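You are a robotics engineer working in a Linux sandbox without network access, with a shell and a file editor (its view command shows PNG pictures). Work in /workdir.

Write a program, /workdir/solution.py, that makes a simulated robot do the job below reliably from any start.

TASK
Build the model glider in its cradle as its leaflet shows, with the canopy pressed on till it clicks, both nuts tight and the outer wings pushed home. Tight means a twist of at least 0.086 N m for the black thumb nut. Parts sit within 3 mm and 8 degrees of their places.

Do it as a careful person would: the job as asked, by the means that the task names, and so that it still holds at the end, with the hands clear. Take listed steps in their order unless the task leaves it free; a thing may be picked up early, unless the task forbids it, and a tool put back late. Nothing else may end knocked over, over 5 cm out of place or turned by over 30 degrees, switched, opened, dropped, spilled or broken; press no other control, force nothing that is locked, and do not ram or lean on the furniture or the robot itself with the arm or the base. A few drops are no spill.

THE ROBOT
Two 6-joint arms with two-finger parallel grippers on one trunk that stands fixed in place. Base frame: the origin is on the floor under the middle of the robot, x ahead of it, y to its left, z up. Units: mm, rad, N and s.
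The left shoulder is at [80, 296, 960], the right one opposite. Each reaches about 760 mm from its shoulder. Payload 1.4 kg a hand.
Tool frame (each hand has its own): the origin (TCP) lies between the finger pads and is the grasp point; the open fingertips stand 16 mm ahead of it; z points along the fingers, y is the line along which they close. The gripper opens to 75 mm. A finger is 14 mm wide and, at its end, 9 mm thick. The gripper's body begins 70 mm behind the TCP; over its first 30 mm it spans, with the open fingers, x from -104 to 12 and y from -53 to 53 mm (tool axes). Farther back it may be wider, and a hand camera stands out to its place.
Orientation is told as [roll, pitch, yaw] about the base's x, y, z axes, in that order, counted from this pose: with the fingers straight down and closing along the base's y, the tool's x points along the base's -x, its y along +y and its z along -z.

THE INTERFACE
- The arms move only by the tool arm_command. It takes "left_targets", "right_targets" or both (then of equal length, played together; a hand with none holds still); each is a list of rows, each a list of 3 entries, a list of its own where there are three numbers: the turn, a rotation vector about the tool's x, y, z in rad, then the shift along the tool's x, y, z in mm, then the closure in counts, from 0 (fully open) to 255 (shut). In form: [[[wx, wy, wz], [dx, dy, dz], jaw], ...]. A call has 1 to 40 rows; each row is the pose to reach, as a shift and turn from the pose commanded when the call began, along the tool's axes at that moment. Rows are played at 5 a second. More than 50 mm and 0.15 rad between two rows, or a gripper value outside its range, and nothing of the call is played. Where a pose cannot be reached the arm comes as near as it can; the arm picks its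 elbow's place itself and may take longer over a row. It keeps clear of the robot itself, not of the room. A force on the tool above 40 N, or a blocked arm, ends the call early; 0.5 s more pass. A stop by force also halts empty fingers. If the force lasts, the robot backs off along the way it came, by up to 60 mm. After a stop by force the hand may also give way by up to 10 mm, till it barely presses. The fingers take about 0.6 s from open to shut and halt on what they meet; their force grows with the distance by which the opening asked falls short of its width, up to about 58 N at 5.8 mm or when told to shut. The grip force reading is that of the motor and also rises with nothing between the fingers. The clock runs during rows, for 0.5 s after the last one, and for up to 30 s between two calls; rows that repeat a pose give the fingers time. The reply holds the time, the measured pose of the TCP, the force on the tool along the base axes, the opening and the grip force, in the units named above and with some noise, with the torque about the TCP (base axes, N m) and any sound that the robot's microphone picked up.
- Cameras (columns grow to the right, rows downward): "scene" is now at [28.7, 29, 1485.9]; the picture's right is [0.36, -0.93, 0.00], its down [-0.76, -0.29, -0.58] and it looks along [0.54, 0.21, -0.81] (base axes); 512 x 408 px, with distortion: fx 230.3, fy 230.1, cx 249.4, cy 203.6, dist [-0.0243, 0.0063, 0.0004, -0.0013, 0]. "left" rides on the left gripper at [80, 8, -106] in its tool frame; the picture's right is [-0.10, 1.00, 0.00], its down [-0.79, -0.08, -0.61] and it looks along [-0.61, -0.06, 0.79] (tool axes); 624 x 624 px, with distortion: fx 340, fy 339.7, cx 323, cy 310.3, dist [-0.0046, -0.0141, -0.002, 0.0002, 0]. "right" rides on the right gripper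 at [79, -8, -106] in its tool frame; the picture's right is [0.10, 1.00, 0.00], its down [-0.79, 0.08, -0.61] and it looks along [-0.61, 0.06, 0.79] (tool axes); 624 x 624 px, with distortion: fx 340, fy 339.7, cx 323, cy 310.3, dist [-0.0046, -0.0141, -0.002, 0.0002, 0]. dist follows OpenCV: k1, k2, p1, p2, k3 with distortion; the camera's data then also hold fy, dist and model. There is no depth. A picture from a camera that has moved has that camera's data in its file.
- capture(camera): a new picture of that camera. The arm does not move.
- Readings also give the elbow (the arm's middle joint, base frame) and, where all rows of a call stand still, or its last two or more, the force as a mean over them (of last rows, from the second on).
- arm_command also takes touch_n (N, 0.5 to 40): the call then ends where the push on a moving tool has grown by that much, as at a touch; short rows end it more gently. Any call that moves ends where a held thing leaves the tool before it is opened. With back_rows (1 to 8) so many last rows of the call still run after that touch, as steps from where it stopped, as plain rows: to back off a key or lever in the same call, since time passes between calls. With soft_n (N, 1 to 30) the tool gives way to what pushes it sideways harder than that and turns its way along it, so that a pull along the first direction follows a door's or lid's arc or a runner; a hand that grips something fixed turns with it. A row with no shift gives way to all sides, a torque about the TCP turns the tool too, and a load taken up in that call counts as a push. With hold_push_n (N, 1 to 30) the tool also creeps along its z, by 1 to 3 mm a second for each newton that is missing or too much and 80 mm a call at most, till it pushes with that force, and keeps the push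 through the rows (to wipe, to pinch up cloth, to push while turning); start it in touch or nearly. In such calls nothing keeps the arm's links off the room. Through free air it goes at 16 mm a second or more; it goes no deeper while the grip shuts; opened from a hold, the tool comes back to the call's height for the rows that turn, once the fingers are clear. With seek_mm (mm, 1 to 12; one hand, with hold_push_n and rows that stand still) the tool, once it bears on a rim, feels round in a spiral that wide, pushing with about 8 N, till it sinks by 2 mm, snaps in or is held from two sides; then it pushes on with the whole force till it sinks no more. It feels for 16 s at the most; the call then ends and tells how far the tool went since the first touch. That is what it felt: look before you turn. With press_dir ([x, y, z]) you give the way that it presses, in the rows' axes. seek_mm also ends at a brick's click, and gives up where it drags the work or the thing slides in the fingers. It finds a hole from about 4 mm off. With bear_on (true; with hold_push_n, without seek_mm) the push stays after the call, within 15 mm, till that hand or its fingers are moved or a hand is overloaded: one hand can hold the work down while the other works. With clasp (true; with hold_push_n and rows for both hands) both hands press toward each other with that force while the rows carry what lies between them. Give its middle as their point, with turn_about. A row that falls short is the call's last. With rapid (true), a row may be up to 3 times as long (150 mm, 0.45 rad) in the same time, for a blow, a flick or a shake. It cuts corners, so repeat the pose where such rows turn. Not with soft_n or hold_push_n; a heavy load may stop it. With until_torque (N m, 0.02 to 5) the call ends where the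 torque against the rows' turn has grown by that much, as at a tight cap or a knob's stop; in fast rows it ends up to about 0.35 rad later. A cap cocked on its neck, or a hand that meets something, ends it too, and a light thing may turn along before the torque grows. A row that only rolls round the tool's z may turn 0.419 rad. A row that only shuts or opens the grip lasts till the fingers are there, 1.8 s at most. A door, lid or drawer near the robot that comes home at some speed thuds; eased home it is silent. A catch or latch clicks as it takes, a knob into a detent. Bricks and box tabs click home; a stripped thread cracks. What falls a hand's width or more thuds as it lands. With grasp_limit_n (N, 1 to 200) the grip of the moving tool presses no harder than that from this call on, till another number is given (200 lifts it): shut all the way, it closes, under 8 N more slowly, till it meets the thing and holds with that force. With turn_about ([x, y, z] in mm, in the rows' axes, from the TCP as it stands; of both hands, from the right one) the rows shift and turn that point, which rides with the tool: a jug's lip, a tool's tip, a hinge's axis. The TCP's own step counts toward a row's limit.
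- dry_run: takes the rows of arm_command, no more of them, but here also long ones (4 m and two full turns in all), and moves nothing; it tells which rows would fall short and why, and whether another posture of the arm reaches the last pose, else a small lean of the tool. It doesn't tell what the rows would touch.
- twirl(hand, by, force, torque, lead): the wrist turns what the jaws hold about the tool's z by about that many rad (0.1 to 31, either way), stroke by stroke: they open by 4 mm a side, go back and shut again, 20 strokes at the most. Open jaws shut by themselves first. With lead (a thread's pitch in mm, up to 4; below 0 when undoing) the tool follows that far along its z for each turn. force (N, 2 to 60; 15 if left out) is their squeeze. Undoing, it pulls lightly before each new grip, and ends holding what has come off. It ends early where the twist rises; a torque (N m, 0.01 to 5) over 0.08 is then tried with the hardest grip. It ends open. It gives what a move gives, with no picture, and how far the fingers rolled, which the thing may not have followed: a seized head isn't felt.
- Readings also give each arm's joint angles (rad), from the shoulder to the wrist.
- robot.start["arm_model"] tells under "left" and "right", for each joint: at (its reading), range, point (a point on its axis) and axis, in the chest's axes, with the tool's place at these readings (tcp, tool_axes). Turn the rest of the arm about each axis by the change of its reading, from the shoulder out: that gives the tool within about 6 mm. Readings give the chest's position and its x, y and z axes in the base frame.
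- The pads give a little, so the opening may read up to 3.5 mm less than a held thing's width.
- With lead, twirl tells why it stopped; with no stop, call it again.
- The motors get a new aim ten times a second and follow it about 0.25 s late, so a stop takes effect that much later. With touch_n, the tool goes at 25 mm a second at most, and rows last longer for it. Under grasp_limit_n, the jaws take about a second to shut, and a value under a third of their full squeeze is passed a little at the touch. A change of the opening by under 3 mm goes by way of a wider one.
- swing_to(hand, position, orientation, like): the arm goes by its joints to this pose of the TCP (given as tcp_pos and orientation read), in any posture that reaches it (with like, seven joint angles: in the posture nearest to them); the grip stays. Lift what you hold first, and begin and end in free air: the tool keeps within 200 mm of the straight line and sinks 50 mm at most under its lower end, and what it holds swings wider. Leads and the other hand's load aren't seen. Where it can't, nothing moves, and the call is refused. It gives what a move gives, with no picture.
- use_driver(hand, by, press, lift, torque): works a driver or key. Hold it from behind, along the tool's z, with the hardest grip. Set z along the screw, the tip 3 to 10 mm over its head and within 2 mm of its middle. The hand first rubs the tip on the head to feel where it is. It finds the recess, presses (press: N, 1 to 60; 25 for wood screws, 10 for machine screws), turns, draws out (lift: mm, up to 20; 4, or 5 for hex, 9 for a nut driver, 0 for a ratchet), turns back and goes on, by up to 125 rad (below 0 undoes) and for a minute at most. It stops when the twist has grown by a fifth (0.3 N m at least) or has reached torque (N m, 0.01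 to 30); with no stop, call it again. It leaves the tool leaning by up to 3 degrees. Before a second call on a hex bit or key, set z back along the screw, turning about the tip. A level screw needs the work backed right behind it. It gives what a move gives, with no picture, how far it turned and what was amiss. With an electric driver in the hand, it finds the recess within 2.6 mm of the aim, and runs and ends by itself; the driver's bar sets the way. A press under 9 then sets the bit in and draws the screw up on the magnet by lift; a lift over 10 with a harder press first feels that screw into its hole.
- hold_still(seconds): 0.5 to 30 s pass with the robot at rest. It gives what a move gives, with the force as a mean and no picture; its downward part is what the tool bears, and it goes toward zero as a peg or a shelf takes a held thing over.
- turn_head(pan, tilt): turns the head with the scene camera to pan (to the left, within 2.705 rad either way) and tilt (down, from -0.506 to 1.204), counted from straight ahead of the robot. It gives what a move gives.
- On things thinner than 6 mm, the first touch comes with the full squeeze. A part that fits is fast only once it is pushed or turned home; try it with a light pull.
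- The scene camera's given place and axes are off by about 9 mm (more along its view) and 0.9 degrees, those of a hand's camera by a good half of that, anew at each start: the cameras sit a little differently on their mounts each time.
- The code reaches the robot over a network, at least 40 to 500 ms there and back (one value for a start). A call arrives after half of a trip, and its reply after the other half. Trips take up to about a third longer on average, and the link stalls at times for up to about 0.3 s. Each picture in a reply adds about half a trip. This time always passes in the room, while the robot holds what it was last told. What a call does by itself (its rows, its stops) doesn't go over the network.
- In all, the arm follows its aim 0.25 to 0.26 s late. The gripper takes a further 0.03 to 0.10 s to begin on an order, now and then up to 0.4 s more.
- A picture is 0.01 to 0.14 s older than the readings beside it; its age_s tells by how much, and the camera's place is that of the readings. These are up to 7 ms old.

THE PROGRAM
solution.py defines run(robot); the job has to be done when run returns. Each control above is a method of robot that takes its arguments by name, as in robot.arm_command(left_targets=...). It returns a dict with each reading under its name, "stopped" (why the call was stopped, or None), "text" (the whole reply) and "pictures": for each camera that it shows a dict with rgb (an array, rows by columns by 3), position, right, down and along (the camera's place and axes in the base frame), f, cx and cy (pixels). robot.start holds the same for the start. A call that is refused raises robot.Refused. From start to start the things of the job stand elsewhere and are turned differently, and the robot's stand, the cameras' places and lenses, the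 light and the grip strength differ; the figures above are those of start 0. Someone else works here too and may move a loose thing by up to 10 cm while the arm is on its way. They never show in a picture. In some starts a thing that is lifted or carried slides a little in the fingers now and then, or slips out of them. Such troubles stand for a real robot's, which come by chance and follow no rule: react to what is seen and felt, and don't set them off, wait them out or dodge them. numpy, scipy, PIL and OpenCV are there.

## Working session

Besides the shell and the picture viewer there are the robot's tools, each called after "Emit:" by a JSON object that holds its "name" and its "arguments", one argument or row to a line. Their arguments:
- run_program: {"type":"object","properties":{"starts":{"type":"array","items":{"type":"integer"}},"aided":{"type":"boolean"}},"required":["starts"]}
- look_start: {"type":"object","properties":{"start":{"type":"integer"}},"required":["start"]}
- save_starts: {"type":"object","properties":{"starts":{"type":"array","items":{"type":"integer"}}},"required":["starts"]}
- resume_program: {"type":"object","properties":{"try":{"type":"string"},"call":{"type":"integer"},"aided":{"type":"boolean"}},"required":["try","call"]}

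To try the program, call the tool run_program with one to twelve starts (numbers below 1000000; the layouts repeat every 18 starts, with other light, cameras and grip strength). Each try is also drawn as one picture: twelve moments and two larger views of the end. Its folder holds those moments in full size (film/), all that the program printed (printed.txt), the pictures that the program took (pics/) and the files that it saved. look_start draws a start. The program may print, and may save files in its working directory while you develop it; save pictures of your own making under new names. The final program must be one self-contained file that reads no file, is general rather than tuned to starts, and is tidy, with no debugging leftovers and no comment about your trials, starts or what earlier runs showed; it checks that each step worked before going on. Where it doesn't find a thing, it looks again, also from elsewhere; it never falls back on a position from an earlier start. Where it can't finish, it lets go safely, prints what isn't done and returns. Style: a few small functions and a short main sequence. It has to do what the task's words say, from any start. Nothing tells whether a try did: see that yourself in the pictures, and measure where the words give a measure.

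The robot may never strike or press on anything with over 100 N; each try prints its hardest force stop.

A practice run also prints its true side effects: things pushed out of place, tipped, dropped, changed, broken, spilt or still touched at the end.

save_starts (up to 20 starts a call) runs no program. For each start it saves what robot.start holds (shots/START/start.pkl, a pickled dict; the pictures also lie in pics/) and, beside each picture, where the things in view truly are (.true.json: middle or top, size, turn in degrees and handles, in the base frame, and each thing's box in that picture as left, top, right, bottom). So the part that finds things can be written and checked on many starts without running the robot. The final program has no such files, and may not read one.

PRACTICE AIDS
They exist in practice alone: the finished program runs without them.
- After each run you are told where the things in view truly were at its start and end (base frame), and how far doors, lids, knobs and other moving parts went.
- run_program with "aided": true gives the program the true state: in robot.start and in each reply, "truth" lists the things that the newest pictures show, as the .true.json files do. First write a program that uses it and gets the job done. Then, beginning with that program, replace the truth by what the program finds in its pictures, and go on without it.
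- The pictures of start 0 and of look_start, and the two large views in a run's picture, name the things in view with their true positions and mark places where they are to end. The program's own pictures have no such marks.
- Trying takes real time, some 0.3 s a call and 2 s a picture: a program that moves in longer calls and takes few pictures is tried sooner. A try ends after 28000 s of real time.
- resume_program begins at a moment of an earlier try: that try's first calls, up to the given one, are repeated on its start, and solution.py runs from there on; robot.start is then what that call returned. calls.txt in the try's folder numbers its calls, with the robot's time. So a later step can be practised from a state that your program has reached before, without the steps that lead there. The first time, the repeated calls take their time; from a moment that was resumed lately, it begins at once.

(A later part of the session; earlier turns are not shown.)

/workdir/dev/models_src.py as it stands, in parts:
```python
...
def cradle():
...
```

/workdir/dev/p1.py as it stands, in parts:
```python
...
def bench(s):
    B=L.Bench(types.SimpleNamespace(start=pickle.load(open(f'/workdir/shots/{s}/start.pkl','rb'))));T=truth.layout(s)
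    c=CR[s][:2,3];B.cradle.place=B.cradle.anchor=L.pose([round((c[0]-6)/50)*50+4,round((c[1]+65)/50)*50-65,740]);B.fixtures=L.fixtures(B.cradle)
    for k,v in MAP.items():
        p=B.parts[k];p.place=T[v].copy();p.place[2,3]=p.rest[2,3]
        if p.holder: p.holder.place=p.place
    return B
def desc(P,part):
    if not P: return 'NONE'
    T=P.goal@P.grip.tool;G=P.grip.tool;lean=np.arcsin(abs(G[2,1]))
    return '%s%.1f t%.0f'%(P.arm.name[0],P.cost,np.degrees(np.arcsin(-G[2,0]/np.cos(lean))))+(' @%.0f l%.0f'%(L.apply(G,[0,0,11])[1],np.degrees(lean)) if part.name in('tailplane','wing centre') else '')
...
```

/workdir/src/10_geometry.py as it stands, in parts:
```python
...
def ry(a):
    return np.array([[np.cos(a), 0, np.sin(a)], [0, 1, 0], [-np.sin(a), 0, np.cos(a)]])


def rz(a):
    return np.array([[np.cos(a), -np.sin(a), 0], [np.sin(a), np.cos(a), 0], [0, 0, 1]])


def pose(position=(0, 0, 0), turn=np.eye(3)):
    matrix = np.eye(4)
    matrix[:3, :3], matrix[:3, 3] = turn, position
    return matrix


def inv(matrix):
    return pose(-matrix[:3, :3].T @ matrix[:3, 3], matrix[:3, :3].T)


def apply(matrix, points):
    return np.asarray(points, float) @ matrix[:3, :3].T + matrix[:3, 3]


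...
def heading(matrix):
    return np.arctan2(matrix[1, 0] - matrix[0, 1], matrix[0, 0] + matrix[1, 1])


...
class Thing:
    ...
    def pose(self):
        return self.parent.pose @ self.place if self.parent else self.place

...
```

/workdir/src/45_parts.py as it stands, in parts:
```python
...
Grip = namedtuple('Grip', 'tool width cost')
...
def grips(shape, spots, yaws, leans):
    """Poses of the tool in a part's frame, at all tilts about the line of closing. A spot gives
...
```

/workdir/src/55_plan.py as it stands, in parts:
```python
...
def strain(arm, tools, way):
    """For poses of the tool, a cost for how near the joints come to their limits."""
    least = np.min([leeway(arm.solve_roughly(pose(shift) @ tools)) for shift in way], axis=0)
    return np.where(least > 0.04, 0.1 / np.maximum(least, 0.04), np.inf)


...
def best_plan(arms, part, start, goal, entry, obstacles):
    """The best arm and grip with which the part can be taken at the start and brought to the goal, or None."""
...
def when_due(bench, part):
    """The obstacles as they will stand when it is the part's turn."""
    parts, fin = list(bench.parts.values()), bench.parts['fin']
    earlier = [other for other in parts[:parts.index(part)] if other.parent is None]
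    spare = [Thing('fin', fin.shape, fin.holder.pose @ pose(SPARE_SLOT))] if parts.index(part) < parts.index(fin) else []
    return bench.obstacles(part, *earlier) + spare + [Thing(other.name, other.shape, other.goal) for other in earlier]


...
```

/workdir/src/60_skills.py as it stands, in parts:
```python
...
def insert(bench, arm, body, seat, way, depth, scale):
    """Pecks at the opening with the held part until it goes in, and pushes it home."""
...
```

```bash
cd /workdir; cat src/60_skills.py src/70_main.py; cat dev/x5.py dev/harness.py
```

```text
# ---------------------------------------------------------------- checking by sight

def refit(bench, thing, picture, sigma, least, pivot=None):
    """Fits the thing to the picture, if that bears out at least this share of its outline. Returns the share, or else 0."""
    before = thing.pose
    support = fit([picture], thing, sigma, bench.things, pivot)
    show(bench, thing, [picture], before, support)  #dev
    if support < least:
        thing.put(before, thing.parent)
    return support * (support >= least)


def check_loose(bench, part, picture, shift, turn):
    """Notes just where a loose part lies, as this arm sees it."""
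    holders = [part.holder] if part.on_holder else []
    for holder in holders:
        holder.put(holder.pose, part)
    part.place, slant = part.lying, 0.3 if part.rest is part.upright else 2
    pivot = pose(part.middle, rz(heading(part.pose @ inv(part.rest))))
    found = refit(bench, part, picture, spread((shift, shift, 1.5), (slant, slant, turn)), 0.45, pivot)
    for holder in holders:
        holder.put(holder.pose, None)
    if not found:
        part.forget()
        raise Trouble(f'the {part.name} is not where it was')


def chain(body):
    """The body and all that it sits on, from the bottom up."""
    return chain(body.parent) + [body] if body else []


def check_body(bench, body, picture, near):
    """Notes just where the body stands, and what it sits on, as this arm sees them around a point."""
    base, *parts = chain(body)
    for thing in (base, *parts):
        thing.place = thing.anchor
    refit(bench, base, picture, spread(1.8, 0.3), 0.3, pose(near))
    for part in parts:
        roll = 2.5 if part is not body and body.name == 'wing centre' else 0.6
        refit(bench, part, picture, spread((0.5, 0.5, 0.3), (roll, 0.15, 50 / part.shape.radius)), 0.35, part.pose)


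def check_held(bench, arm, picture):
    """Notes just how the part sits in the fingers. False if the picture does not show it there."""
    part, pivot = arm.load, arm.pose @ pose((0, 0, 10))
    part.place = part.anchor
    support, likely = refit(bench, part, picture, spread((1.2, 0.5, 1), (1.2, 1.5, 1)), 0.45, pivot), part.place
    part.place = part.anchor
    if refit(bench, part, picture, spread((5, 0.7, 4), (2, 8, 2)), max(support + 0.08, 0.55), pivot):
        part.anchor, support = part.place, 1
    else:
        part.place = likely
    picture.cover([part])
    return support > 0


def is_seated(bench, arm, part, seat):
    """Looks, if need be from several sides, whether the part sits at its seat."""
    for view in [None, *bench.views(arm, apply(part.body.pose @ seat, part.shape.middle), 240)[:9:4]]:
        if view is not None:
            bench.travel(arm, view)
        part.parent, part.place, picture = part.body, seat, arm.look()
        check_body(bench, part.body, picture, part.middle)
        seen = refit(bench, part, picture, spread(0.6 + 2.5 * abs(part.way), 1.5), 0.45)
        offset = to_step(inv(seat) @ part.place)
        say('SEATED?', part.name, '%.2f' % seen, fmt(offset * (1, 1, 1, 57, 57, 57)), loud=True)  #dev
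        if seen and norm(offset[:3]) < 2.2 and norm(offset[3:]) < 0.07:
            part.place = part.anchor = seat @ pose(turn=rz(offset[5]))
            return True
    return False


# ---------------------------------------------------------------- taking and placing

DOWNWARD = np.array([0.0, 0, -1])


def lift(arm):
    start = arm.pose
    for height in (8, 30):
        arm.line_to(raised(start, height), 6)
        note('lift', arm, raised(start, height))  #dev


def grasp(bench, part, arm, grip):
    """Shuts the fingers on the part where it lies."""
    bench.travel(arm, arm.solve(raised(part.lying @ grip.tool, 50)))
    check_loose(bench, part, arm.look(), 4, 4)
    arm.open_to(grip.width + ROOM + 4)
    arm.poise(raised(part.pose @ grip.tool, 18), DOWNWARD, 1.5, 2)
    check_loose(bench, part, arm.look(), 1.5, 1.5)
    arm.open_to(grip.width + ROOM)
    arm.poise(part.pose @ grip.tool, DOWNWARD, 0.7, 4)
    arm.open_to(0)
    note('shut %.1f' % grip.width, arm, part.pose @ grip.tool)  #dev
    if not -5 < arm.width - grip.width < 2:
        part.forget()
        raise Trouble(f'the fingers missed the {part.name}')
    off_centre = apply(inv(arm.pose), (part.pose @ grip.tool)[:3, 3])[1]
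    part.origin = part.lying
    part.put(pose(-off_centre * arm.pose[:3, 1]) @ part.pose, arm)
    arm.load, part.anchor = part, part.place


def take(bench, part, arm, grip):
    grasp(bench, part, arm, grip)
    lift(arm)
    if not check_held(bench, arm, arm.look()):
        raise Trouble(f'the {part.name} does not sit in the fingers as it should')


def outlook(bench, arm, tool, body, near):
    """The joints, for the tool somewhere above that pose, from which the camera sees the most of the body around a point."""
    points = np.vstack([apply(thing.pose, thing.shape.points[thing.shape.colour != '']) for thing in chain(body)])
    weights, picture, views = np.exp(-0.5 * (norm(points - near, axis=1) / 40) ** 2), copy(arm.picture), []
    for shift in product((0, -35, 35, -70, 70), (0, -35, 35, -70, 70), (25, 55, 85)):
        picture.camera = pose(shift) @ tool @ arm.mount
        views.append((norm(shift) / 300 - np.average(picture.shows(points), weights=weights), shift))
    for _, shift in sorted(views):
        joints = arm.solve(pose(shift) @ tool)
        if leeway(joints) > 0.04 and bench.clearance(arm, joints) > 10:
            say('outlook', shift, '%.2f' % _)  #dev
            return joints
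    return arm.solve(raised(tool, 25))


def bring(bench, arm, body, seat, way, depth):
    """Brings the held part, by sight, to just before its seat on the body."""
    def tool(before):
        return body.pose @ seat @ pose(-way * (depth + before)) @ inv(arm.load.place)

    near = (body.pose @ seat)[:3, 3]
    bench.travel(arm, outlook(bench, arm, tool(12), body, near))
    check_held(bench, arm, arm.look())
    check_body(bench, body, arm.picture, near)
    bench.travel(arm, arm.solve(raised(tool(12), 25)))
    arm.poise(tool(7), (body.pose @ seat)[:3, :3] @ way, 1.2, 3)
    check_held(bench, arm, arm.look())
    refit(bench, chain(body)[0], arm.picture, spread(0.7, 0.05), 0.5, pose(near))


def let_go(arm, body):
    if arm.load:
        arm.load.put(arm.load.pose, body)
        arm.play([arm.joints])
    arm.load = None
    arm.open_to(arm.width + 3 + ROOM)
    note('open', arm)  #dev
    lift(arm)
    arm.open_to(75)


def advance(arm, goal, way, depth, push):
    """Moves along the way to the goal and beyond, until the fingers fall behind: a little at the mouth, by the push further in."""
    lag, free = arm.aim - arm.joints, arm.pull @ way
    for left in np.arange((goal - arm.pose)[:3, 3] @ way - 6, -8 - push, -3):
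        arm.play([arm.solve(pose(-left * way) @ goal) + lag])
        note('adv %.1f %.1f' % ((goal - arm.pose)[:3, 3] @ way, arm.pull @ way - free), arm, goal)  #dev
        if arm.pull @ way - free > (push if (goal - arm.pose)[:3, 3] @ way < depth - 5 else 3.5):
            break


def tries_around(way, sight, scale):
    """Shifts across the way, from the middle outward, and wider along the camera's line of sight."""
    deep = unit(sight - way * (sight @ way))
    return [scale * k ** 0.5 * (0.7 * np.cos(2.4 * k + 3 * scale) * deep + 0.45 * np.sin(2.4 * k + 3 * scale) * np.cross(way, deep)) for k in (0, *range(7))]


def insert(bench, arm, body, seat, way, depth, scale):
    """Pecks at the opening with the held part until it goes in, and pushes it home."""
    part, before, target = arm.load, depth + 2.5, body.pose @ seat
    way = target[:3, :3] @ way
    for shift in tries_around(way, target[:3, 3] - arm.picture.eye, scale):
        goal = pose(shift) @ target @ inv(part.place)
        arm.poise(pose(-before * way) @ goal, way, 0.6)
        advance(arm, goal, way, depth, part.push)
        check_held(bench, arm, arm.look())
        left = (target - part.pose)[:3, 3] @ way
        say('PECK', part.name, fmt(shift), 'left %.1f' % left, loud=True)  #dev
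        if left < 2:
            return True
        before = left + 4.5
    arm.poise(pose(-(depth + 7) * way) @ goal, way, 2, 1)
    lift(arm)
    return False


def put_in(bench, arm, body, seat, way, depth):
    """Puts the held part at its seat on the body."""
    for scale in (1, 1.3, 1.7):
        bring(bench, arm, body, seat, way, depth)
        if insert(bench, arm, body, seat, way, depth, scale):
            return
    raise Trouble(f'the {arm.load.name} does not go in')


def set_down(bench, arm, where):
    """Sets the held part down, on the table or on its holder."""
    part = arm.load
    if part.name == 'fin':
        slot = min((pose(), pose(SPARE_SLOT)), key=lambda slot: separation(part.holder.pose @ slot, where))
        part.holder.anchor = part.holder.place
        put_in(bench, arm, part.holder, slot, DOWNWARD, part.depth)
    else:
        bench.travel(arm, arm.solve(raised(where @ inv(part.place), 35)))
        check_held(bench, arm, arm.look())
        arm.poise(raised(where @ inv(part.place), 3), DOWNWARD, 0.8)
        arm.line_to(raised(where @ inv(part.place), -0.7))
    let_go(arm, None)
    check_loose(bench, part, arm.look(), 2, 2)


def nudge(bench, part, arm, grip, goal):
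    """Slides a holder a little way, by the part that stands in it."""
    shift = (goal - part.pose)[:3, 3] * (1, 1, 0)
    grasp(bench, part, arm, grip)
    part.holder.put(part.holder.pose, part)
    for tool in [pose(share * shift) @ arm.pose for share in np.linspace(0, 1, 5)[1:]]:
        arm.line_to(tool)
    part.holder.put(part.holder.pose, None)
    let_go(arm, None)
    check_loose(bench, part, arm.look(), 2, 3)


def swing(arm, arc, end):
    """Turns the open hand round a nut, to that pose of the arc."""
    start = np.argmin([separation(tool, arm.pose) for tool in arc])
    arm.play([arm.solve(raised(arc[k], 2)) for k in (*range(start, end, 3 if end > start else -3), end, end)], 110)
    if separation(arm.pose, raised(arc[end], 0.5), 30) > 1.5:
        arm.line_to(raised(arc[end], 0.5))


def tighten(bench, nut):
    """Turns the nut down its stud, stroke by stroke, until it has thrice withstood a good twist."""
    arm, stroke = plan_strokes(bench, nut)
    tight = raised(nut.seat, -THREAD)
    easiest = leeway(arm.solve_roughly(raised(nut.goal @ stroke, 40))).argmax()
    bench.travel(arm, arm.solve(raised(nut.goal @ stroke[easiest], 35)))
    check_body(bench, nut.body, arm.look(), nut.goal[:3, 3])
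    arc = nut.body.pose @ tight @ stroke
    say('stroke', arm.name, len(stroke), fmt(to_step(stroke[0])), loud=True)  #dev
    arm.open_to(28)
    arm.poise(raised(arc[easiest], 2), DOWNWARD, 1, 2)
    turned, stops = 0, 0
    while stops < 3:
        swing(arm, arc, 0)
        arm.open_to(0)
        note('shut', arm, arc[0])  #dev
        if turned > 10 * 2 * np.pi or not 14 < arm.width < 19:
            raise Trouble(f'the {nut.name} does not come tight')
        before, path = arm.pose, [arm.solve(raised(tool, -2)) for tool in (*arc[1:], arc[-1])]
        ran_on = arm.play(path, 17, until_torque=0.25) if stops else arm.play(path, until_torque=0.15)
        angle = heading(before @ inv(arm.pose))
        turned, stops = turned + angle, 0 if ran_on else 1 if angle > 0.6 else stops + 1
        note('turned %.2f %d' % (turned / 6.283, stops), arm, arc[-1])  #dev
        arm.open_to(27)
    say('turned %.2f' % (turned / 6.283), loud=True)  #dev
    swing(arm, arc, easiest)
    let_go(arm, None)
    if not is_seated(bench, arm, nut, tight):
        raise Trouble(f'the {nut.name} is not down on its seat')
# ---------------------------------------------------------------- the job

def shift_to_reach(bench, part):
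    """Sets the part down elsewhere, if it cannot go to its seat well from where it lies."""
    plan = plan_stopover(bench, part)
    if plan: say('STOPOVER', part.name, plan.arm.name, '%.1f' % plan.cost, fmt(to_step(plan.goal), 1), loud=True)  #dev
    if plan and part.name == 'fin' and separation(plan.goal, part.pose) < 40:
        nudge(bench, part, plan.arm, plan.grip, plan.goal)
    elif plan:
        take(bench, part, plan.arm, plan.grip)
        part.rest = part.upright
        set_down(bench, plan.arm, plan.goal)


def find_near_seat(bench, arm, part):
    """Notes where a part has come to lie that is not at its seat, if the last picture shows it nearby."""
    if refit(bench, part, arm.picture, spread(5, 6), 0.55):
        part.put(part.pose, None)
        part.rest = part.pose
    else:
        part.forget()


def mount(bench, part):
    """Puts the part on the glider, and checks that it sits."""
    for last in (False, True):
        plan = best_plan(bench.arms, part, part.lying, part.goal, part.entry, bench.obstacles(part))
        if plan:
            break
        if last:
            raise Trouble(f'neither arm can bring the {part.name} to its seat')
        shift_to_reach(bench, part)
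    say('PLAN', part.name, plan.arm.name, '%.1f' % plan.cost, fmt(to_step(plan.grip.tool @ pose(turn=DOWN)) * (1, 1, 1, 57, 57, 57), 0), loud=True)  #dev
    arm, seat = plan.arm, inv(part.body.pose) @ plan.goal
    take(bench, part, arm, plan.grip)
    arm.clicked = False
    put_in(bench, arm, part.body, seat, part.way, part.depth)
    let_go(arm, part.body)
    if not is_seated(bench, arm, part, seat):
        find_near_seat(bench, arm, part)
        raise Trouble(f'the {part.name} is not at its seat')


def free_hands(bench):
    """Puts back what a hand still holds, and takes the hands off the work."""
    for arm in bench.arms:
        if arm.width < 1.5:
            arm.lose_load()
        if arm.load:
            lift(arm)
            set_down(bench, arm, arm.load.origin)
        elif arm.jaw:
            let_go(arm, None)


def persist(step, bench, part, tries=5):
    """Does a step. After a trouble, frees the hands, looks for the part and tries anew."""
    for _ in range(tries):
        try:
            free_hands(bench)
            if part.place is None:
                bench.survey([part])
            return step(bench, part)
        except Trouble as trouble:
            say('TROUBLE', part.name, trouble, loud=True)  #dev
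    raise Trouble(f'gave up on the {part.name}')


def get_ready(bench):
    bench.find_cradle()
    for arm in bench.arms:
        arm.renew_aim()
    for arm in bench.arms:
        bench.calibrate(arm)
    bench.survey(list(bench.parts.values()))
def experiment(bench):
    if not STATE:
        get_ready(bench); snapshot(bench, 'surveyed')
    def attempt(step, part):
        try: persist(step, bench, part, 3)
        except Trouble as t:
            say('SKIP', step.__name__, part.name, t, loud=True)
            if part.name == 'fuselage': raise
            for arm in bench.arms:
                if arm.load: raise
    for name in ('battery', 'weight', 'canopy', 'wing nut', 'tail nut', 'pod', 'fin'):
        if bench.parts[name].parent is None: attempt(shift_to_reach, bench.parts[name])
    for part in bench.parts.values():
        if part.parent or (isinstance(part.body, Part) and part.body.parent is None): continue
        attempt(mount, part)
        if 'nut' in part.name and part.parent: attempt(tighten, part)
        snapshot(bench, part.name)
    for arm in bench.arms: bench.travel(arm, bench.parking(arm))
# ---- development harness (appended by dev/build.py)
import pickle, traceback, time, base64
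LOG, TEXT, PICS, CALLS = [], [], [], [0]; cv2.setNumThreads(1)
def fmt(v, n=1): return '[' + ' '.join('%.*f' % (n, x) for x in v) + ']'
def say(*a, loud=False):
    s = '%d ' % CALLS[0] + ' '.join(map(str, a)); TEXT.append(s)
    if loud: TEXT[-1] += ' !!'
    if 'END' in s or 'Traceback' in s: print(s)
def note(tag, arm, goal=None):
    s = ''
    if goal is not None:
        s = 'err %s rot %s' % (fmt(arm.pose[:3, 3] - goal[:3, 3]), fmt(np.degrees(Rotation.from_matrix(arm.pose[:3, :3] @ goal[:3, :3].T).as_rotvec())))
    say(tag, arm.name[0], 'z%.1f' % arm.pose[2, 3], s, 'lag', fmt((forward(arm.aim) - forward(arm.joints))[:3, 3]), 'F', fmt(arm.force, 0), 'T', fmt(arm.torque, 2), 'dj', fmt((arm.aim - arm.joints) * 1000, 0), 'w%.1f' % arm.width)
def show(bench, thing, pictures, before, support):
    p = pictures[-1]; now = thing.pose; c = thing.shape.middle
    say('FIT', thing.name, 'q%.2f' % support, 'at', fmt(now[:3, 3]), fmt(np.degrees(Rotation.from_matrix(now[:3, :3]).as_rotvec())), 'moved', fmt(apply(now, c) - apply(before, c)), fmt(np.degrees(Rotation.from_matrix(now[:3, :3] @ before[:3, :3].T).as_rotvec())))
    scene = [t for t in bench.things if t.name != thing.name] + [thing]
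    uv = [trace(p, t, scene)[1] for t in scene if t.rides_on(thing)]
    PICS.append(dict(call=p.shot['call'], at=CALLS[0], name=thing.name, uv=np.vstack(uv).astype('f4'), q=support, camera=p.camera, pose=now, before=before, joints=getattr(p, 'joints', None), free=np.packbits(p.free), scene={t.name: t.pose for t in scene}))
class Recorder:
    def __init__(s, robot): s.r, s.start, s.Refused = robot, robot.start, robot.Refused
    def __getattr__(s, name):
        def call(**kw):
            rep = getattr(s.r, name)(**kw); CALLS[0] += 1
            for p in rep.get('pictures', {}).values(): p['call'] = CALLS[0]
            LOG.append(dict(n=CALLS[0], name=name, kw=kw, rep={k: v for k, v in rep.items() if k not in ('pictures', 'arm_model')}, pics={c: {k: v for k, v in p.items() if k != 'rgb'} for c, p in rep.get('pictures', {}).items()}))
            odd = [l for l in rep['text'].split('\n') if not re.match(r'time|left_|right_|chest|head pan|taken|(left|right) joints allow|truth', l)]
            if odd or rep.get('stopped'): say('  >>', name, rep.get('stopped'), '|', ' '.join(odd)[:400])
            return rep
        return call
def snapshot(bench, tag):
    things = {t.name: (t.place, t.parent.name if t.parent else None) for t in bench.things}
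    arms = {a.name: {k: v for k, v in vars(a).items() if isinstance(v, (np.ndarray, int, float)) or k == 'sightings'} for a in bench.arms}
    pickle.dump(dict(things=things, arms=arms, call=CALLS[0]), open('state_%s.pkl' % tag.replace(' ', '_'), 'wb')); say('STATE', tag, 't=%.0f cpu=%.0f' % (time.time() - T0, time.process_time())); flush()
def restore(robot, state):
    start = robot.start
    robot.start = dict(BLANK); bench = Bench(robot); robot.start = start
    every = {t.name: t for t in [bench.cradle, *bench.arms, *bench.parts.values(), *[p.holder for p in bench.parts.values() if p.holder]]}
    for a in bench.arms:
        vars(a).update(state['arms'][a.name])
        for side, finger in a.fingers.items(): finger.place = pose((0, side * a.width / 2, 0))
    for n, (place, parent) in state['things'].items():
        every[n].place, every[n].parent = place, every.get(parent)
        if parent in ('left', 'right'): every[parent].load = every[n]
    bench.fixtures = fixtures(bench.cradle); CALLS[0] = state['call']
    return bench
BLANK = {h + k: v for h in ('left', 'right') for k, v in (('_orientation', [0, 0, 0]), ('_tcp_pos', [350, 0, 980]), ('_width', 75), ('_ft_torque', [0, 0, 0]), ('_wrist_force', [0, 0, 0]))}
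BLANK['text'] = ''
BLANK['pictures'] = {h: dict(position=[0, 0, 0], right=[1, 0, 0], down=[0, 1, 0], along=[0, 0, 1]) for h in ('left', 'right')}
def run(robot):
    global T0
    T0 = time.time(); robot = Recorder(robot)
    for p in robot.start.get('pictures', {}).values(): p['call'] = 0
    try:
        experiment(restore(robot, pickle.loads(base64.b64decode(STATE))) if STATE else Bench(robot))
    except Exception:
        say(traceback.format_exc()[-900:], loud=True)
    finally:
        say('END t=%.0f cpu=%.0f' % (time.time() - T0, time.process_time()), loud=True); flush(); pickle.dump(dict(log=LOG, fits=PICS), open('log.pkl', 'wb'))
def flush(): open('notes.txt', 'w').write('\n'.join(TEXT) + '\n')
```

```bash
cd /workdir; cat dev/p1.py dev/truth.py; echo ------; cat /tmp/t2.py; echo -----; cat dev/sum.sh dev/ed.py dev/build.py
```

```text
import sys,time,pickle; sys.path.insert(0,'/workdir/dev')
import lib,truth,numpy as np,types
L=lib.load(99);CR=pickle.load(open('/workdir/dev/cr.pkl','rb'))
MAP={'fuselage':'fuselage','battery':'battery','weight':'weight','canopy':'canopy','tailplane':'tailplane','wing centre':'centre','wing nut':'nut','tail nut':'nut2','fin':'fin','pod':'pod','green wing':'green','red wing':'red'}
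def bench(s):
    B=L.Bench(types.SimpleNamespace(start=pickle.load(open(f'/workdir/shots/{s}/start.pkl','rb'))));T=truth.layout(s)
    c=CR[s][:2,3];B.cradle.place=B.cradle.anchor=L.pose([round((c[0]-6)/50)*50+4,round((c[1]+65)/50)*50-65,740]);B.fixtures=L.fixtures(B.cradle)
    for k,v in MAP.items():
        p=B.parts[k];p.place=T[v].copy();p.place[2,3]=p.rest[2,3]
        if p.holder: p.holder.place=p.place
    return B
def desc(P,part):
    if not P: return 'NONE'
    T=P.goal@P.grip.tool;G=P.grip.tool;lean=np.arcsin(abs(G[2,1]))
    return '%s%.1f t%.0f'%(P.arm.name[0],P.cost,np.degrees(np.arcsin(-G[2,0]/np.cos(lean))))+(' @%.0f l%.0f'%(L.apply(G,[0,0,11])[1],np.degrees(lean)) if part.name in('tailplane','wing centre') else '')
if __name__=='__main__':
  for s in eval(sys.argv[1]):
    B=bench(s);o=[];t0=time.time()
    for k,p in B.parts.items():
        P=L.plan_stopover(B,p)
        if P: o.append('*%s>(%d,%d,%d) %s'%(k[:6],*P.goal[:2,3],np.degrees(L.heading(P.goal)),desc(P,p)));p.place=P.goal
    t1=time.time()
    for k,p in B.parts.items():
        P=L.best_plan(B.arms,p,p.pose,p.goal,p.entry,B.obstacles(p))
        if not P or P.cost>2.8 or k in('tailplane',): o.append(k[:6]+':'+desc(P,p))
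        p.put(p.goal,p.body)
    print(s,'%.0f+%.0fs'%(t1-t0,time.time()-t1),' | '.join(o),flush=True)
"""true poses (my part frames) from truth lists"""
import json,numpy as np
from kin import *
from scipy.spatial.transform import Rotation as Rot
NAMES={'white fuselage':('fuselage',(-58.0,0,0),9),'brass nose weight':('weight',(0,0,0),0),'yellow flight battery':('battery',(0,0,0),0),'white wing centre':('centre',(0,0,0),0),'orange tailplane':('tailplane',(0,0,0),0),
'grey motor pod':('pod',(-3.6,0,0),0),'blue fin':('fin',(-8.8,0,0),11),'red outer wing':('red',(0,85,0),0),'green outer wing':('green',(0,-85,0),0),'blue canopy':('canopy',(0,0,0),0),'black thumb nut':('nut',(0,0,0),0)}
def convert(things):
    out={}
    for t in things:
        a=rz(np.radians(t['yaw']+90));c=t['centre']
        if t['name'] in NAMES:
            n,off,dz=NAMES[t['name']]
            if n in out: n+='2'
            out[n]=pose([c[0],c[1],t['foot_top_z'][0]+dz],a)@pose(off)
        else: out[t['name']]=pose([c[0],c[1],t['foot_top_z'][0]],a)
    return out
def things(s): return json.load(open(f'/workdir/shots/{s}/pics/000_scene.true.json'))['things']
def layout(s): return convert(things(s))
------
import sys; sys.path.insert(0,'/workdir/dev')
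import p1,numpy as np
L=p1.L
B=p1.bench(0);G={}
def mk(p,y,floor,s,lean):
    k=(p.name,y,floor,s,lean)
    if k not in G:
        G[k]=[]
        for yaw in L.ALONG:
            for tilt in np.radians(np.arange(-45,66,5)):
                turn=L.rz(np.radians(s))@L.ry(-np.radians(lean))@L.rz(yaw)@L.ry(-tilt)@L.DOWN
                h=floor+5*np.cos(tilt)+6*abs(np.sin(tilt))+p.shape.high[0]*np.sin(np.radians(lean))*-1
                tool=L.pose((0,y,h),turn)@L.pose((0,0,-11))
                side,across,depth=L.apply(L.inv(tool),p.shape.probes).T
                held=across[(side<6)&(side>-6.6-.87*(16-depth))&(depth<16)&(depth>-15)]
                G[k].append(L.Grip(tool@L.pose((0,(held.min()+held.max())/2,0)),np.ptp(held),tilt**2))
    return G[k]
for s in eval(sys.argv[1]):
    B=p1.bench(s);out='%2d cr(%d,%d)'%(s,*B.cradle.pose[:2,3])
    for name,opts in(('tailplane',((0,0.7),(15,-3),(42,-3))),('wing centre',((0,0.7),(20,-3)))):
        p=B.parts[name];out+=' | %s'%name[:4];obs=L.when_due(B,p)
        for y,floor in opts:
            out+='  y%d:'%y
            for sk,lean in ((0,0),(10,0),(20,0),(30,0),(30,8),(40,0),(40,8)):
                p.grips=[g for side in{y,-y} for k in {sk,-sk} for g in mk(p,side,floor,k,lean)]
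                pl=L.best_plan(B.arms,p,p.lying,p.goal,p.entry,obs)
                if pl and pl.cost<4.5: out+=' %d/%d %s%.1f'%(sk,lean,pl.arm.name[0],pl.cost);break
            else: out+=' -       '
    print(out,flush=True)
-----
#!/bin/bash
# summary of a run's notes
for d in "$@"; do echo "=== $d"; grep -E '!!|heard' runs/${d/_/_start}/notes.txt | sed 's/ !!//; s/   >> arm_command None |//' | python3 -c "
import sys,re
out=[];pk=None
for l in sys.stdin:
    l=l.strip()[:130]
    m=re.match(r'(\d+) PECK .*left (\S+)',l)
    if m:
        if pk is None: out.append(m[1]+' pecks'); pk=1
        out[-1]+=' '+m[2]; continue
    pk=None
    m=re.match(r'(\d+) SEATED\? .*? (\d\.\d\d) \[(.*)\]',l)
    if m:
        v=list(map(float,m[3].split())); l='%s seat q%s '%(m[1],m[2])+('[%s]'%m[3] if max(map(abs,v))>1.0 else '')
    out.append(l)
print(' | '.join(out))
"; done
def sub(f,a,b,n=1):
    f='/workdir/'+f;t=open(f).read(); assert a in t,(f,a); open(f,'w').write(t.replace(a,b,n))
def fn(f,name,new):
    """replace a top-level function, or a method if the new text is indented"""
    import re
    f='/workdir/'+f;t=open(f).read();ind='    ' if new.startswith('    ') else ''
    m=re.search(r'^%sdef %s\(.*?(?=\n+%s\S|\n+\S|\Z)'%(ind,name,ind),t,re.S|re.M);assert m,name
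    open(f,'w').write(t[:m.start()]+new.rstrip('\n')+t[m.end():]+('' if t[m.end():] else '\n'))
"""build.py final | build.py EXPERIMENT.py [state.pkl]"""
import sys,re,base64,pickle; sys.path.insert(0,'/workdir/dev')
import lib
t=lib.clean(lib.text())
if sys.argv[1]=='final':
    t=''.join(l for l in t.splitlines(True) if not l.rstrip().endswith('#dev'))
else:
    st=open(sys.argv[2],'rb').read() if len(sys.argv)>2 else None
    if len(sys.argv)>3: d=pickle.loads(st);d['call']=int(sys.argv[3]);st=pickle.dumps(d)
    t+='\n\n'+open('/workdir/dev/harness.py').read()+'\nSTATE=%r\n'%(st and base64.b64encode(st))+open(sys.argv[1]).read()
    if st: print('resume at call',pickle.loads(st)['call'])
compile(t,'s','exec');open('/workdir/solution.py','w').write(t)
```

View /workdir/start0/pics/000_scene.png

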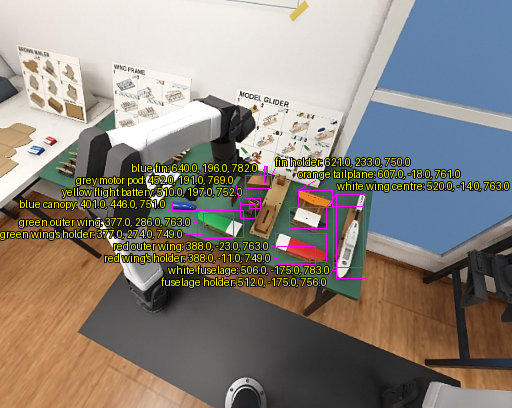

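```bash
cd /workdir; export OMP_NUM_THREADS=1; cat > /tmp/t3.py <<'E'
import sys; sys.path.insert(0,'/workdir/dev')
import p1,numpy as np
L=p1.L
B=p1.bench(0);p=B.parts['tailplane']
def G(spans,leans,floors=(-3,)): return L.grips(p.shape,[(21,s*y,f,0) for y in spans for s in (1,-1) for f in floors],L.ALONG,leans)
sets={l:G((15,28,42,52),(l,)) for l in (0,5,10,15,20,25,30)}
for s in eval(sys.argv[1]):
    B=p1.bench(s);p=B.parts['tailplane'];out='%2d cr(%d,%4d) tp(%d,%4d,%3d)'%(s,*B.cradle.pose[:2,3],*p.pose[:2,3],np.degrees(L.heading(p.pose)))
    def ok(arm,where,grips,way):
        return L.strain(arm,where@np.array([g.tool for g in grips]),way)<2.0
    # least lean for pickup alone, seat alone, both
    for tag,f in (('pick',lambda a,g:ok(a,p.lying,g,L.LIFT)),('seat',lambda a,g:ok(a,p.goal,g,p.entry)),('both',lambda a,g:ok(a,p.lying,g,L.LIFT)&ok(a,p.goal,g,p.entry))):
        out+=' %s %s'%(tag,next((l for l,g in sets.items() if any(f(a,g).any() for a in B.arms)),'-'))
    out+=' | yaw:'
    for l in (0,5,10):
        best='-'
        for yaw in (0,10,-10,20,-20,30,-30,40,-40,50,-50,60,-60,75,-75,90,-90):
            goal=p.goal@L.pose((-7.2,0,0),L.rz(np.radians(yaw)))@L.pose((7.2,0,0))
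            if any((ok(a,p.lying,sets[l],L.LIFT)&ok(a,goal,sets[l],p.entry)).any() for a in B.arms): best=yaw;break
        out+=' %s'%best
    print(out,flush=True)
E
python3 /tmp/t3.py "range(18)"
```

```text
 0 cr(454, 135) tp(607, -18, -3) pick 0 seat 15 both 15 | yaw: -20 10 10
 1 cr(454,  85) tp(583, -94, -9) pick 0 seat 15 both 15 | yaw: -20 -10 -10
 2 cr(454, -65) tp(571,-220,  3) pick 0 seat 15 both 15 | yaw: -20 -10 10
 3 cr(454,  35) tp(597,-149,-26) pick 0 seat 15 both 15 | yaw: -10 -10 -10
 4 cr(404,  35) tp(537,-130, -9) pick 0 seat 0 both 0 | yaw: 0 0 0
 5 cr(404,  85) tp(527, -45, 34) pick 0 seat 0 both 0 | yaw: 0 0 0
 6 cr(404, 135) tp(553, -33,-21) pick 0 seat 0 both 5 | yaw: -10 0 0
 7 cr(454,  35) tp(575, -64,  4) pick 0 seat 15 both 15 | yaw: 10 10 10
 8 cr(454,  35) tp(564, -73, 14) pick 0 seat 15 both 15 | yaw: 10 10 10
 9 cr(404, -15) tp(541,-173,-33) pick 0 seat 0 both 0 | yaw: 0 0 0
10 cr(404, 135) tp(516,  25, 17) pick 0 seat 0 both 0 | yaw: 0 0 0
11 cr(404, -15) tp(532,-162,-25) pick 0 seat 0 both 0 | yaw: 0 0 0
12 cr(454, -65) tp(577,-184,-12) pick 0 seat 15 both 15 | yaw: -10 -10 -10
13 cr(404, -15) tp(556,-159, 31) pick 0 seat 0 both 0 | yaw: 0 0 0
14 cr(354, -65) tp(464,-216,-14) pick 0 seat 0 both 0 | yaw: 0 0 0
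15 cr(354, -15) tp(511,-175,  3) pick 0 seat 0 both 0 | yaw: 0 0 0
16 cr(354, -15) tp(475,-209,-35) pick 0 seat 0 both 0 | yaw: 0 0 0
17 cr(454, -65) tp(566,-187, 11) pick 0 seat 15 both 15 | yaw: 10 10 10
```

```bash
cd /workdir; export OMP_NUM_THREADS=1; cat > /tmp/t4.py <<'E'
import sys; sys.path.insert(0,'/workdir/dev')
import p1,numpy as np
L=p1.L
B=p1.bench(0);p=B.parts['tailplane']
def G(spans,leans,floors=(-3,0.5)): return L.grips(p.shape,[(21,s*y,f,y/40+(f+3)/8) for y in spans for s in (1,-1) for f in floors],L.ALONG,leans)
sets={l:G((15,28,42,52),(l,)) for l in (0,6,12)}
for s in eval(sys.argv[1]):
    B=p1.bench(s);p=B.parts['tailplane'];out='%2d cr(%d,%4d) tp(%d,%4d,%3d)'%(s,*B.cradle.pose[:2,3],*p.pose[:2,3],np.degrees(L.heading(p.pose)))
    obs=L.when_due(B,p)
    for l in sets:
        p.grips=sets[l];best='-'
        pk=L.best_plan(B.arms,p,p.lying,p.lying,L.LIFT,obs)
        for yaw in (0,10,-10,20,-20,30,-30,40,-40,50,-50,60,-60):
            goal=p.goal@L.pose((-7.2,0,0),L.rz(np.radians(yaw)))@L.pose((7.2,0,0))
            P=L.best_plan(B.arms,p,p.lying,goal,p.entry,obs)
            if P: best='%d %s'%(yaw,p1.desc(P,p));break
        out+=' | l%d pick %s: %s'%(l,'ok' if pk else 'NO',best)
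    print(out,flush=True)
E
(python3 /tmp/t4.py "range(0,18,2)" > /tmp/o1 &  python3 /tmp/t4.py "range(1,18,2)" > /tmp/o2; wait); cat /tmp/o1 /tmp/o2 | sort -n
```

```text
 0 cr(454, 135) tp(607, -18, -3) | l0 pick NO: - | l6 pick ok: -30 r5.0 t50 @-52 l6 | l12 pick ok: -20 r7.7 t50 @-52 l12
 1 cr(454,  85) tp(583, -94, -9) | l0 pick ok: -20 r3.9 t55 @-52 l0 | l6 pick ok: -20 r4.5 t50 @-52 l6 | l12 pick ok: -10 r6.5 t55 @-52 l12
 2 cr(454, -65) tp(571,-220,  3) | l0 pick ok: -30 r4.3 t40 @-15 l0 | l6 pick ok: -10 r5.6 t50 @-52 l6 | l12 pick ok: -10 r4.9 t-20 @-52 l12
 3 cr(454,  35) tp(597,-149,-26) | l0 pick ok: -20 r3.8 t50 @-52 l0 | l6 pick ok: -20 r4.1 t45 @-52 l6 | l12 pick ok: -10 r5.7 t45 @-52 l12
 4 cr(404,  35) tp(537,-130, -9) | l0 pick ok: -10 r3.4 t45 @-52 l0 | l6 pick ok: 0 r4.5 t50 @-52 l6 | l12 pick ok: 0 r5.4 t40 @-52 l12
 5 cr(404,  85) tp(527, -45, 34) | l0 pick ok: 10 l4.1 t50 @-52 l0 | l6 pick ok: 0 l4.7 t50 @-52 l6 | l12 pick ok: 0 l5.4 t20 @15 l12
 6 cr(404, 135) tp(553, -33,-21) | l0 pick ok: -10 r4.4 t55 @-52 l0 | l6 pick ok: -10 r4.7 t50 @-52 l6 | l12 pick ok: 0 r6.9 t55 @-52 l12
 7 cr(454,  35) tp(575, -64,  4) | l0 pick ok: -20 r6.1 t50 @-42 l0 | l6 pick ok: -20 r4.2 t45 @-52 l6 | l12 pick ok: -10 r5.8 t45 @-52 l12
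 8 cr(454,  35) tp(564, -73, 14) | l0 pick ok: 20 l4.0 t50 @15 l0 | l6 pick ok: 20 l5.1 t45 @15 l6 | l12 pick ok: 20 l5.3 t30 @52 l12
 9 cr(404, -15) tp(541,-173,-33) | l0 pick ok: -10 r3.2 t40 @-52 l0 | l6 pick ok: 0 r4.7 t40 @-52 l6 | l12 pick ok: 0 r4.8 t30 @-52 l12
10 cr(404, 135) tp(516,  25, 17) | l0 pick ok: 10 l3.1 t35 @15 l0 | l6 pick ok: 0 l4.1 t25 @52 l6 | l12 pick ok: 0 l5.1 t20 @52 l12
11 cr(404, -15) tp(532,-162,-25) | l0 pick ok: -10 r3.2 t40 @-52 l0 | l6 pick ok: 0 r4.6 t45 @-52 l6 | l12 pick ok: 0 r4.8 t30 @-52 l12
12 cr(454, -65) tp(577,-184,-12) | l0 pick ok: -20 r3.9 t45 @-52 l0 | l6 pick ok: -20 r3.9 t40 @-52 l6 | l12 pick ok: -10 r5.1 t40 @-52 l12
13 cr(404, -15) tp(556,-159, 31) | l0 pick ok: - | l6 pick ok: 60 r6.1 t55 @-52 l6 | l12 pick ok: 0 r5.3 t-5 @-52 l12
14 cr(354, -65) tp(464,-216,-14) | l0 pick ok: 0 r2.9 t30 @-15 l0 | l6 pick ok: 0 r3.6 t15 @-15 l6 | l12 pick ok: 0 r5.0 t20 @-15 l12
15 cr(354, -15) tp(511,-175,  3) | l0 pick ok: 0 r3.0 t-15 @-52 l0 | l6 pick ok: 0 r3.6 t25 @-52 l6 | l12 pick ok: 0 r5.1 t15 @-52 l12
16 cr(354, -15) tp(475,-209,-35) | l0 pick ok: 0 r2.9 t35 @-52 l0 | l6 pick ok: 0 r3.5 t25 @-52 l6 | l12 pick ok: 0 r4.9 t20 @-52 l12
17 cr(454, -65) tp(566,-187, 11) | l0 pick ok: - | l6 pick ok: -10 r6.1 t55 @15 l6 | l12 pick ok: -10 r5.0 t-20 @-52 l12
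```

```bash
cd /workdir; for s in 5 12 14; do echo "== $s"; awk '/PLAN tailplane/{f=1} /STATE tailplane/{f=0} f' runs/021_start$s/notes.txt | grep -E 'PLAN|PECK|FIT tailplane|TROUBLE|shut' | grep -v '^$' | sed -E 's/ at \[[^]]*\]//; s/lag.*w/w/' | cut -c1-110 | awk '/FIT/{l=$0; next} {if(l)print l; l=""; print}' | head -36; done
```

```text
== 5
283 PLAN tailplane left 5.0 [3 60 11 -8 -23 -90] !!
288 FIT tailplane q0.88 [-0.2 -0.0 32.7] moved [0.9 0.5 1.1] [-0.2 -0.1 0.0]
294 shut 32.9 l z769.2 err [0.6 -0.3 -0.8] rot [0.0 -0.0 -0.0] w30.7
316 FIT tailplane q0.59 [2.0 -0.1 -1.1] moved [1.9 -2.6 -4.9] [2.5 -0.1 1.8]
316 PECK tailplane [-0.0 0.0 -0.0] left -10.3 !!
== 12
497 PLAN tailplane right 7.8 [2 -63 10 16 -46 92] !!
504 FIT tailplane q0.83 [-0.1 -0.0 -11.9] moved [0.2 0.1 -1.0] [-0.1 -0.0 0.0]
510 shut 32.9 r z766.4 err [-0.2 1.5 -0.9] rot [-0.0 -0.3 0.2] w1.3
510 TROUBLE tailplane the fingers missed the tailplane !!
516 FIT tailplane q0.95 [-0.1 0.0 6.5] moved [0.0 0.0 0.0] [0.0 0.0 0.0]
516 PLAN tailplane right 8.0 [2 -61 11 34 4 -83] !!
522 FIT tailplane q0.86 [0.0 0.1 6.4] moved [-0.2 1.3 -1.1] [0.0 0.1 0.1]
528 shut 32.9 r z767.6 err [-0.4 -0.3 -0.4] rot [0.0 -0.0 0.0] w30.3
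533 FIT tailplane q0.81 [-0.3 0.1 -0.5] moved [0.2 0.2 0.9] [1.7 -1.3 -0.5]
533 TROUBLE tailplane the right arm cannot reach that far !!
545 FIT tailplane q0.81 [0.0 0.0 6.2] moved [0.5 1.0 -0.9] [0.0 0.0 -0.2]
545 PLAN tailplane right 7.8 [2 -60 11 31 0 -84] !!
551 FIT tailplane q0.82 [-0.1 0.1 6.3] moved [-0.1 0.1 -1.4] [-0.1 0.1 -0.0]
554 shut 32.9 r z768.8 err [0.1 -0.3 0.9] rot [-0.0 -0.1 0.0] w30.3
575 FIT tailplane q0.93 [2.4 0.9 -0.8] moved [1.1 -1.0 2.4] [2.9 3.1 -1.5]
575 PECK tailplane [-0.0 -0.0 -0.0] left 0.0 !!
== 14
212 PLAN tailplane right 2.7 [-0 -20 17 23 -23 87] !!
217 FIT tailplane q0.98 [0.2 -0.0 -14.8] moved [-0.1 -0.3 -1.6] [0.2 -0.0 -0.0]
220 shut 42.3 r z772.0 err [-0.3 -0.1 -1.6] rot [-0.2 0.2 0.1] w40.5
237 FIT tailplane q0.72 [0.6 0.1 0.5] moved [-0.0 -0.1 -0.6] [-0.0 -0.0 -0.1]
237 PECK tailplane [0.0 -0.0 -0.0] left 12.2 !!
246 FIT tailplane q0.71 [0.6 -1.3 0.4] moved [-0.0 0.3 -0.9] [-0.1 -0.8 -0.1]
246 PECK tailplane [0.0 -0.0 -0.0] left 5.1 !!
256 FIT tailplane q0.69 [0.7 -0.7 0.2] moved [-0.0 0.2 -0.8] [-0.0 -0.7 -0.2]
256 PECK tailplane [-0.4 0.4 0.0] left 0.7 !!
```

```bash
cd /workdir; export OMP_NUM_THREADS=1; cat > /tmp/t5.py <<'E'
import sys; sys.path.insert(0,'/workdir/dev')
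import p1,numpy as np
from itertools import product
L=p1.L
B=p1.bench(0);p=B.parts['tailplane']
def G(spans,lean,floors=(-3,1)):
    out=[];P=p.shape.points
    for y,s,floor,yaw,tilt in product(spans,(1,-1),floors,L.ALONG,np.radians(np.arange(-45,36,5))):
        h=floor+5*np.cos(tilt)+6*abs(np.sin(tilt))
        tool=L.pose((21,s*y,h),L.ry(-np.radians(lean))@L.rz(yaw)@L.ry(-tilt)@L.DOWN)@L.pose((0,0,-11))
        side,across,depth=L.apply(L.inv(tool),P).T
        m=(side<5.8)&(side>-6.6-.87*(16-depth))&(depth<16)&(depth>-15)
        front=P[m&(P[:,0]<0)]
        if not len(front): continue
        inner=abs(front[:,1]).min()
        if inner>52: continue
        held=across[m]
        g=L.Grip(tool@L.pose((0,(held.min()+held.max())/2,0)),np.ptp(held),tilt**2+inner/40)
        out.append(g);INFO[id(g)]=(inner,s*y,floor,np.degrees(tilt))
    return out
INFO={}
sets={l:G((12,17,22,42,46,50,54,58),l) for l in (0,6,12,16,20,24,28,32)}
for s in eval(sys.argv[1]):
    B=p1.bench(s);p=B.parts['tailplane'];out='%2d cr(%d,%4d) tp(%d,%4d,%3d)'%(s,*B.cradle.pose[:2,3],*p.pose[:2,3],np.degrees(L.heading(p.pose)))
    obs=L.when_due(B,p);n=0
    for l in sets:
        p.grips=sets[l]
        P=L.best_plan(B.arms,p,p.lying,p.goal,p.entry,obs)
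        if P:
            out+=' | l%d %s%.1f in%.0f y%d f%d t%d'%(l,P.arm.name[0],P.cost,*INFO[id(P.grip)]);n+=1
            if n==3: break
    print(out,flush=True)
E
(python3 /tmp/t5.py "range(0,18,2)" > /tmp/o1 &  python3 /tmp/t5.py "range(1,18,2)" > /tmp/o2; wait); cat /tmp/o1 /tmp/o2 | sort -n
```

```text
 0 cr(454, 135) tp(607, -18, -3) | l16 l5.3 in46 y54 f1 t29 | l20 l5.3 in44 y54 f1 t25
 1 cr(454,  85) tp(583, -94, -9) | l20 l5.9 in46 y54 f1 t29
 2 cr(454, -65) tp(571,-220,  3) | l20 r5.4 in46 y-50 f1 t-25 | l24 r5.2 in48 y-58 f1 t29
 3 cr(454,  35) tp(597,-149,-26) | l24 r5.2 in49 y-58 f1 t35
 4 cr(404,  35) tp(537,-130, -9) | l6 r3.9 in48 y-54 f1 t-35 | l12 r3.4 in49 y-58 f1 t35 | l16 r3.2 in49 y-58 f1 t29
 5 cr(404,  85) tp(527, -45, 34) | l12 l3.5 in44 y54 f1 t14 | l16 l3.9 in42 y54 f1 t14 | l20 l5.4 in40 y54 f1 t14
 6 cr(404, 135) tp(553, -33,-21) | l16 l4.6 in36 y46 f1 t25 | l20 l4.7 in40 y54 f1 t14 | l24 l5.5 in48 y58 f1 t29
 7 cr(454,  35) tp(575, -64,  4) | l24 r5.3 in49 y-58 f1 t35
 8 cr(454,  35) tp(564, -73, 14) | l24 l5.6 in46 y58 f1 t20
 9 cr(404, -15) tp(541,-173,-33) | l12 r2.9 in49 y-58 f1 t29 | l16 r3.1 in49 y-58 f1 t29 | l20 r4.4 in46 y-58 f1 t14
10 cr(404, 135) tp(516,  25, 17) | l6 l3.0 in5 y12 f1 t35 | l12 l3.6 in34 y46 f1 t14 | l16 l4.0 in34 y50 f1 t5
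11 cr(404, -15) tp(532,-162,-25) | l6 r5.1 in51 y-58 f-3 t-25 | l12 r2.9 in49 y-58 f1 t29 | l16 r3.1 in49 y-58 f1 t29
12 cr(454, -65) tp(577,-184,-12) | l20 r4.5 in46 y-54 f1 t29 | l24 r5.4 in46 y-58 f1 t20
13 cr(404, -15) tp(556,-159, 31) | l12 r3.7 in49 y-54 f1 t-5 | l16 r4.8 in42 y-46 f1 t-10 | l20 r5.4 in49 y-54 f1 t-14
14 cr(354, -65) tp(464,-216,-14) | l0 r2.1 in7 y-12 f1 t29 | l6 r2.1 in2 y-12 f1 t14 | l12 r3.5 in3 y-17 f1 t10
15 cr(354, -15) tp(511,-175,  3) | l0 r2.4 in9 y-12 f1 t35 | l6 r2.3 in3 y-12 f1 t25 | l12 r3.5 in34 y-46 f1 t14
16 cr(354, -15) tp(475,-209,-35) | l0 r2.3 in9 y-12 f1 t35 | l6 r2.3 in3 y-12 f1 t25 | l12 r3.3 in36 y-46 f1 t20
17 cr(454, -65) tp(566,-187, 11) | l20 r5.4 in46 y-50 f1 t-25 | l24 r5.6 in46 y-58 f1 t20
```

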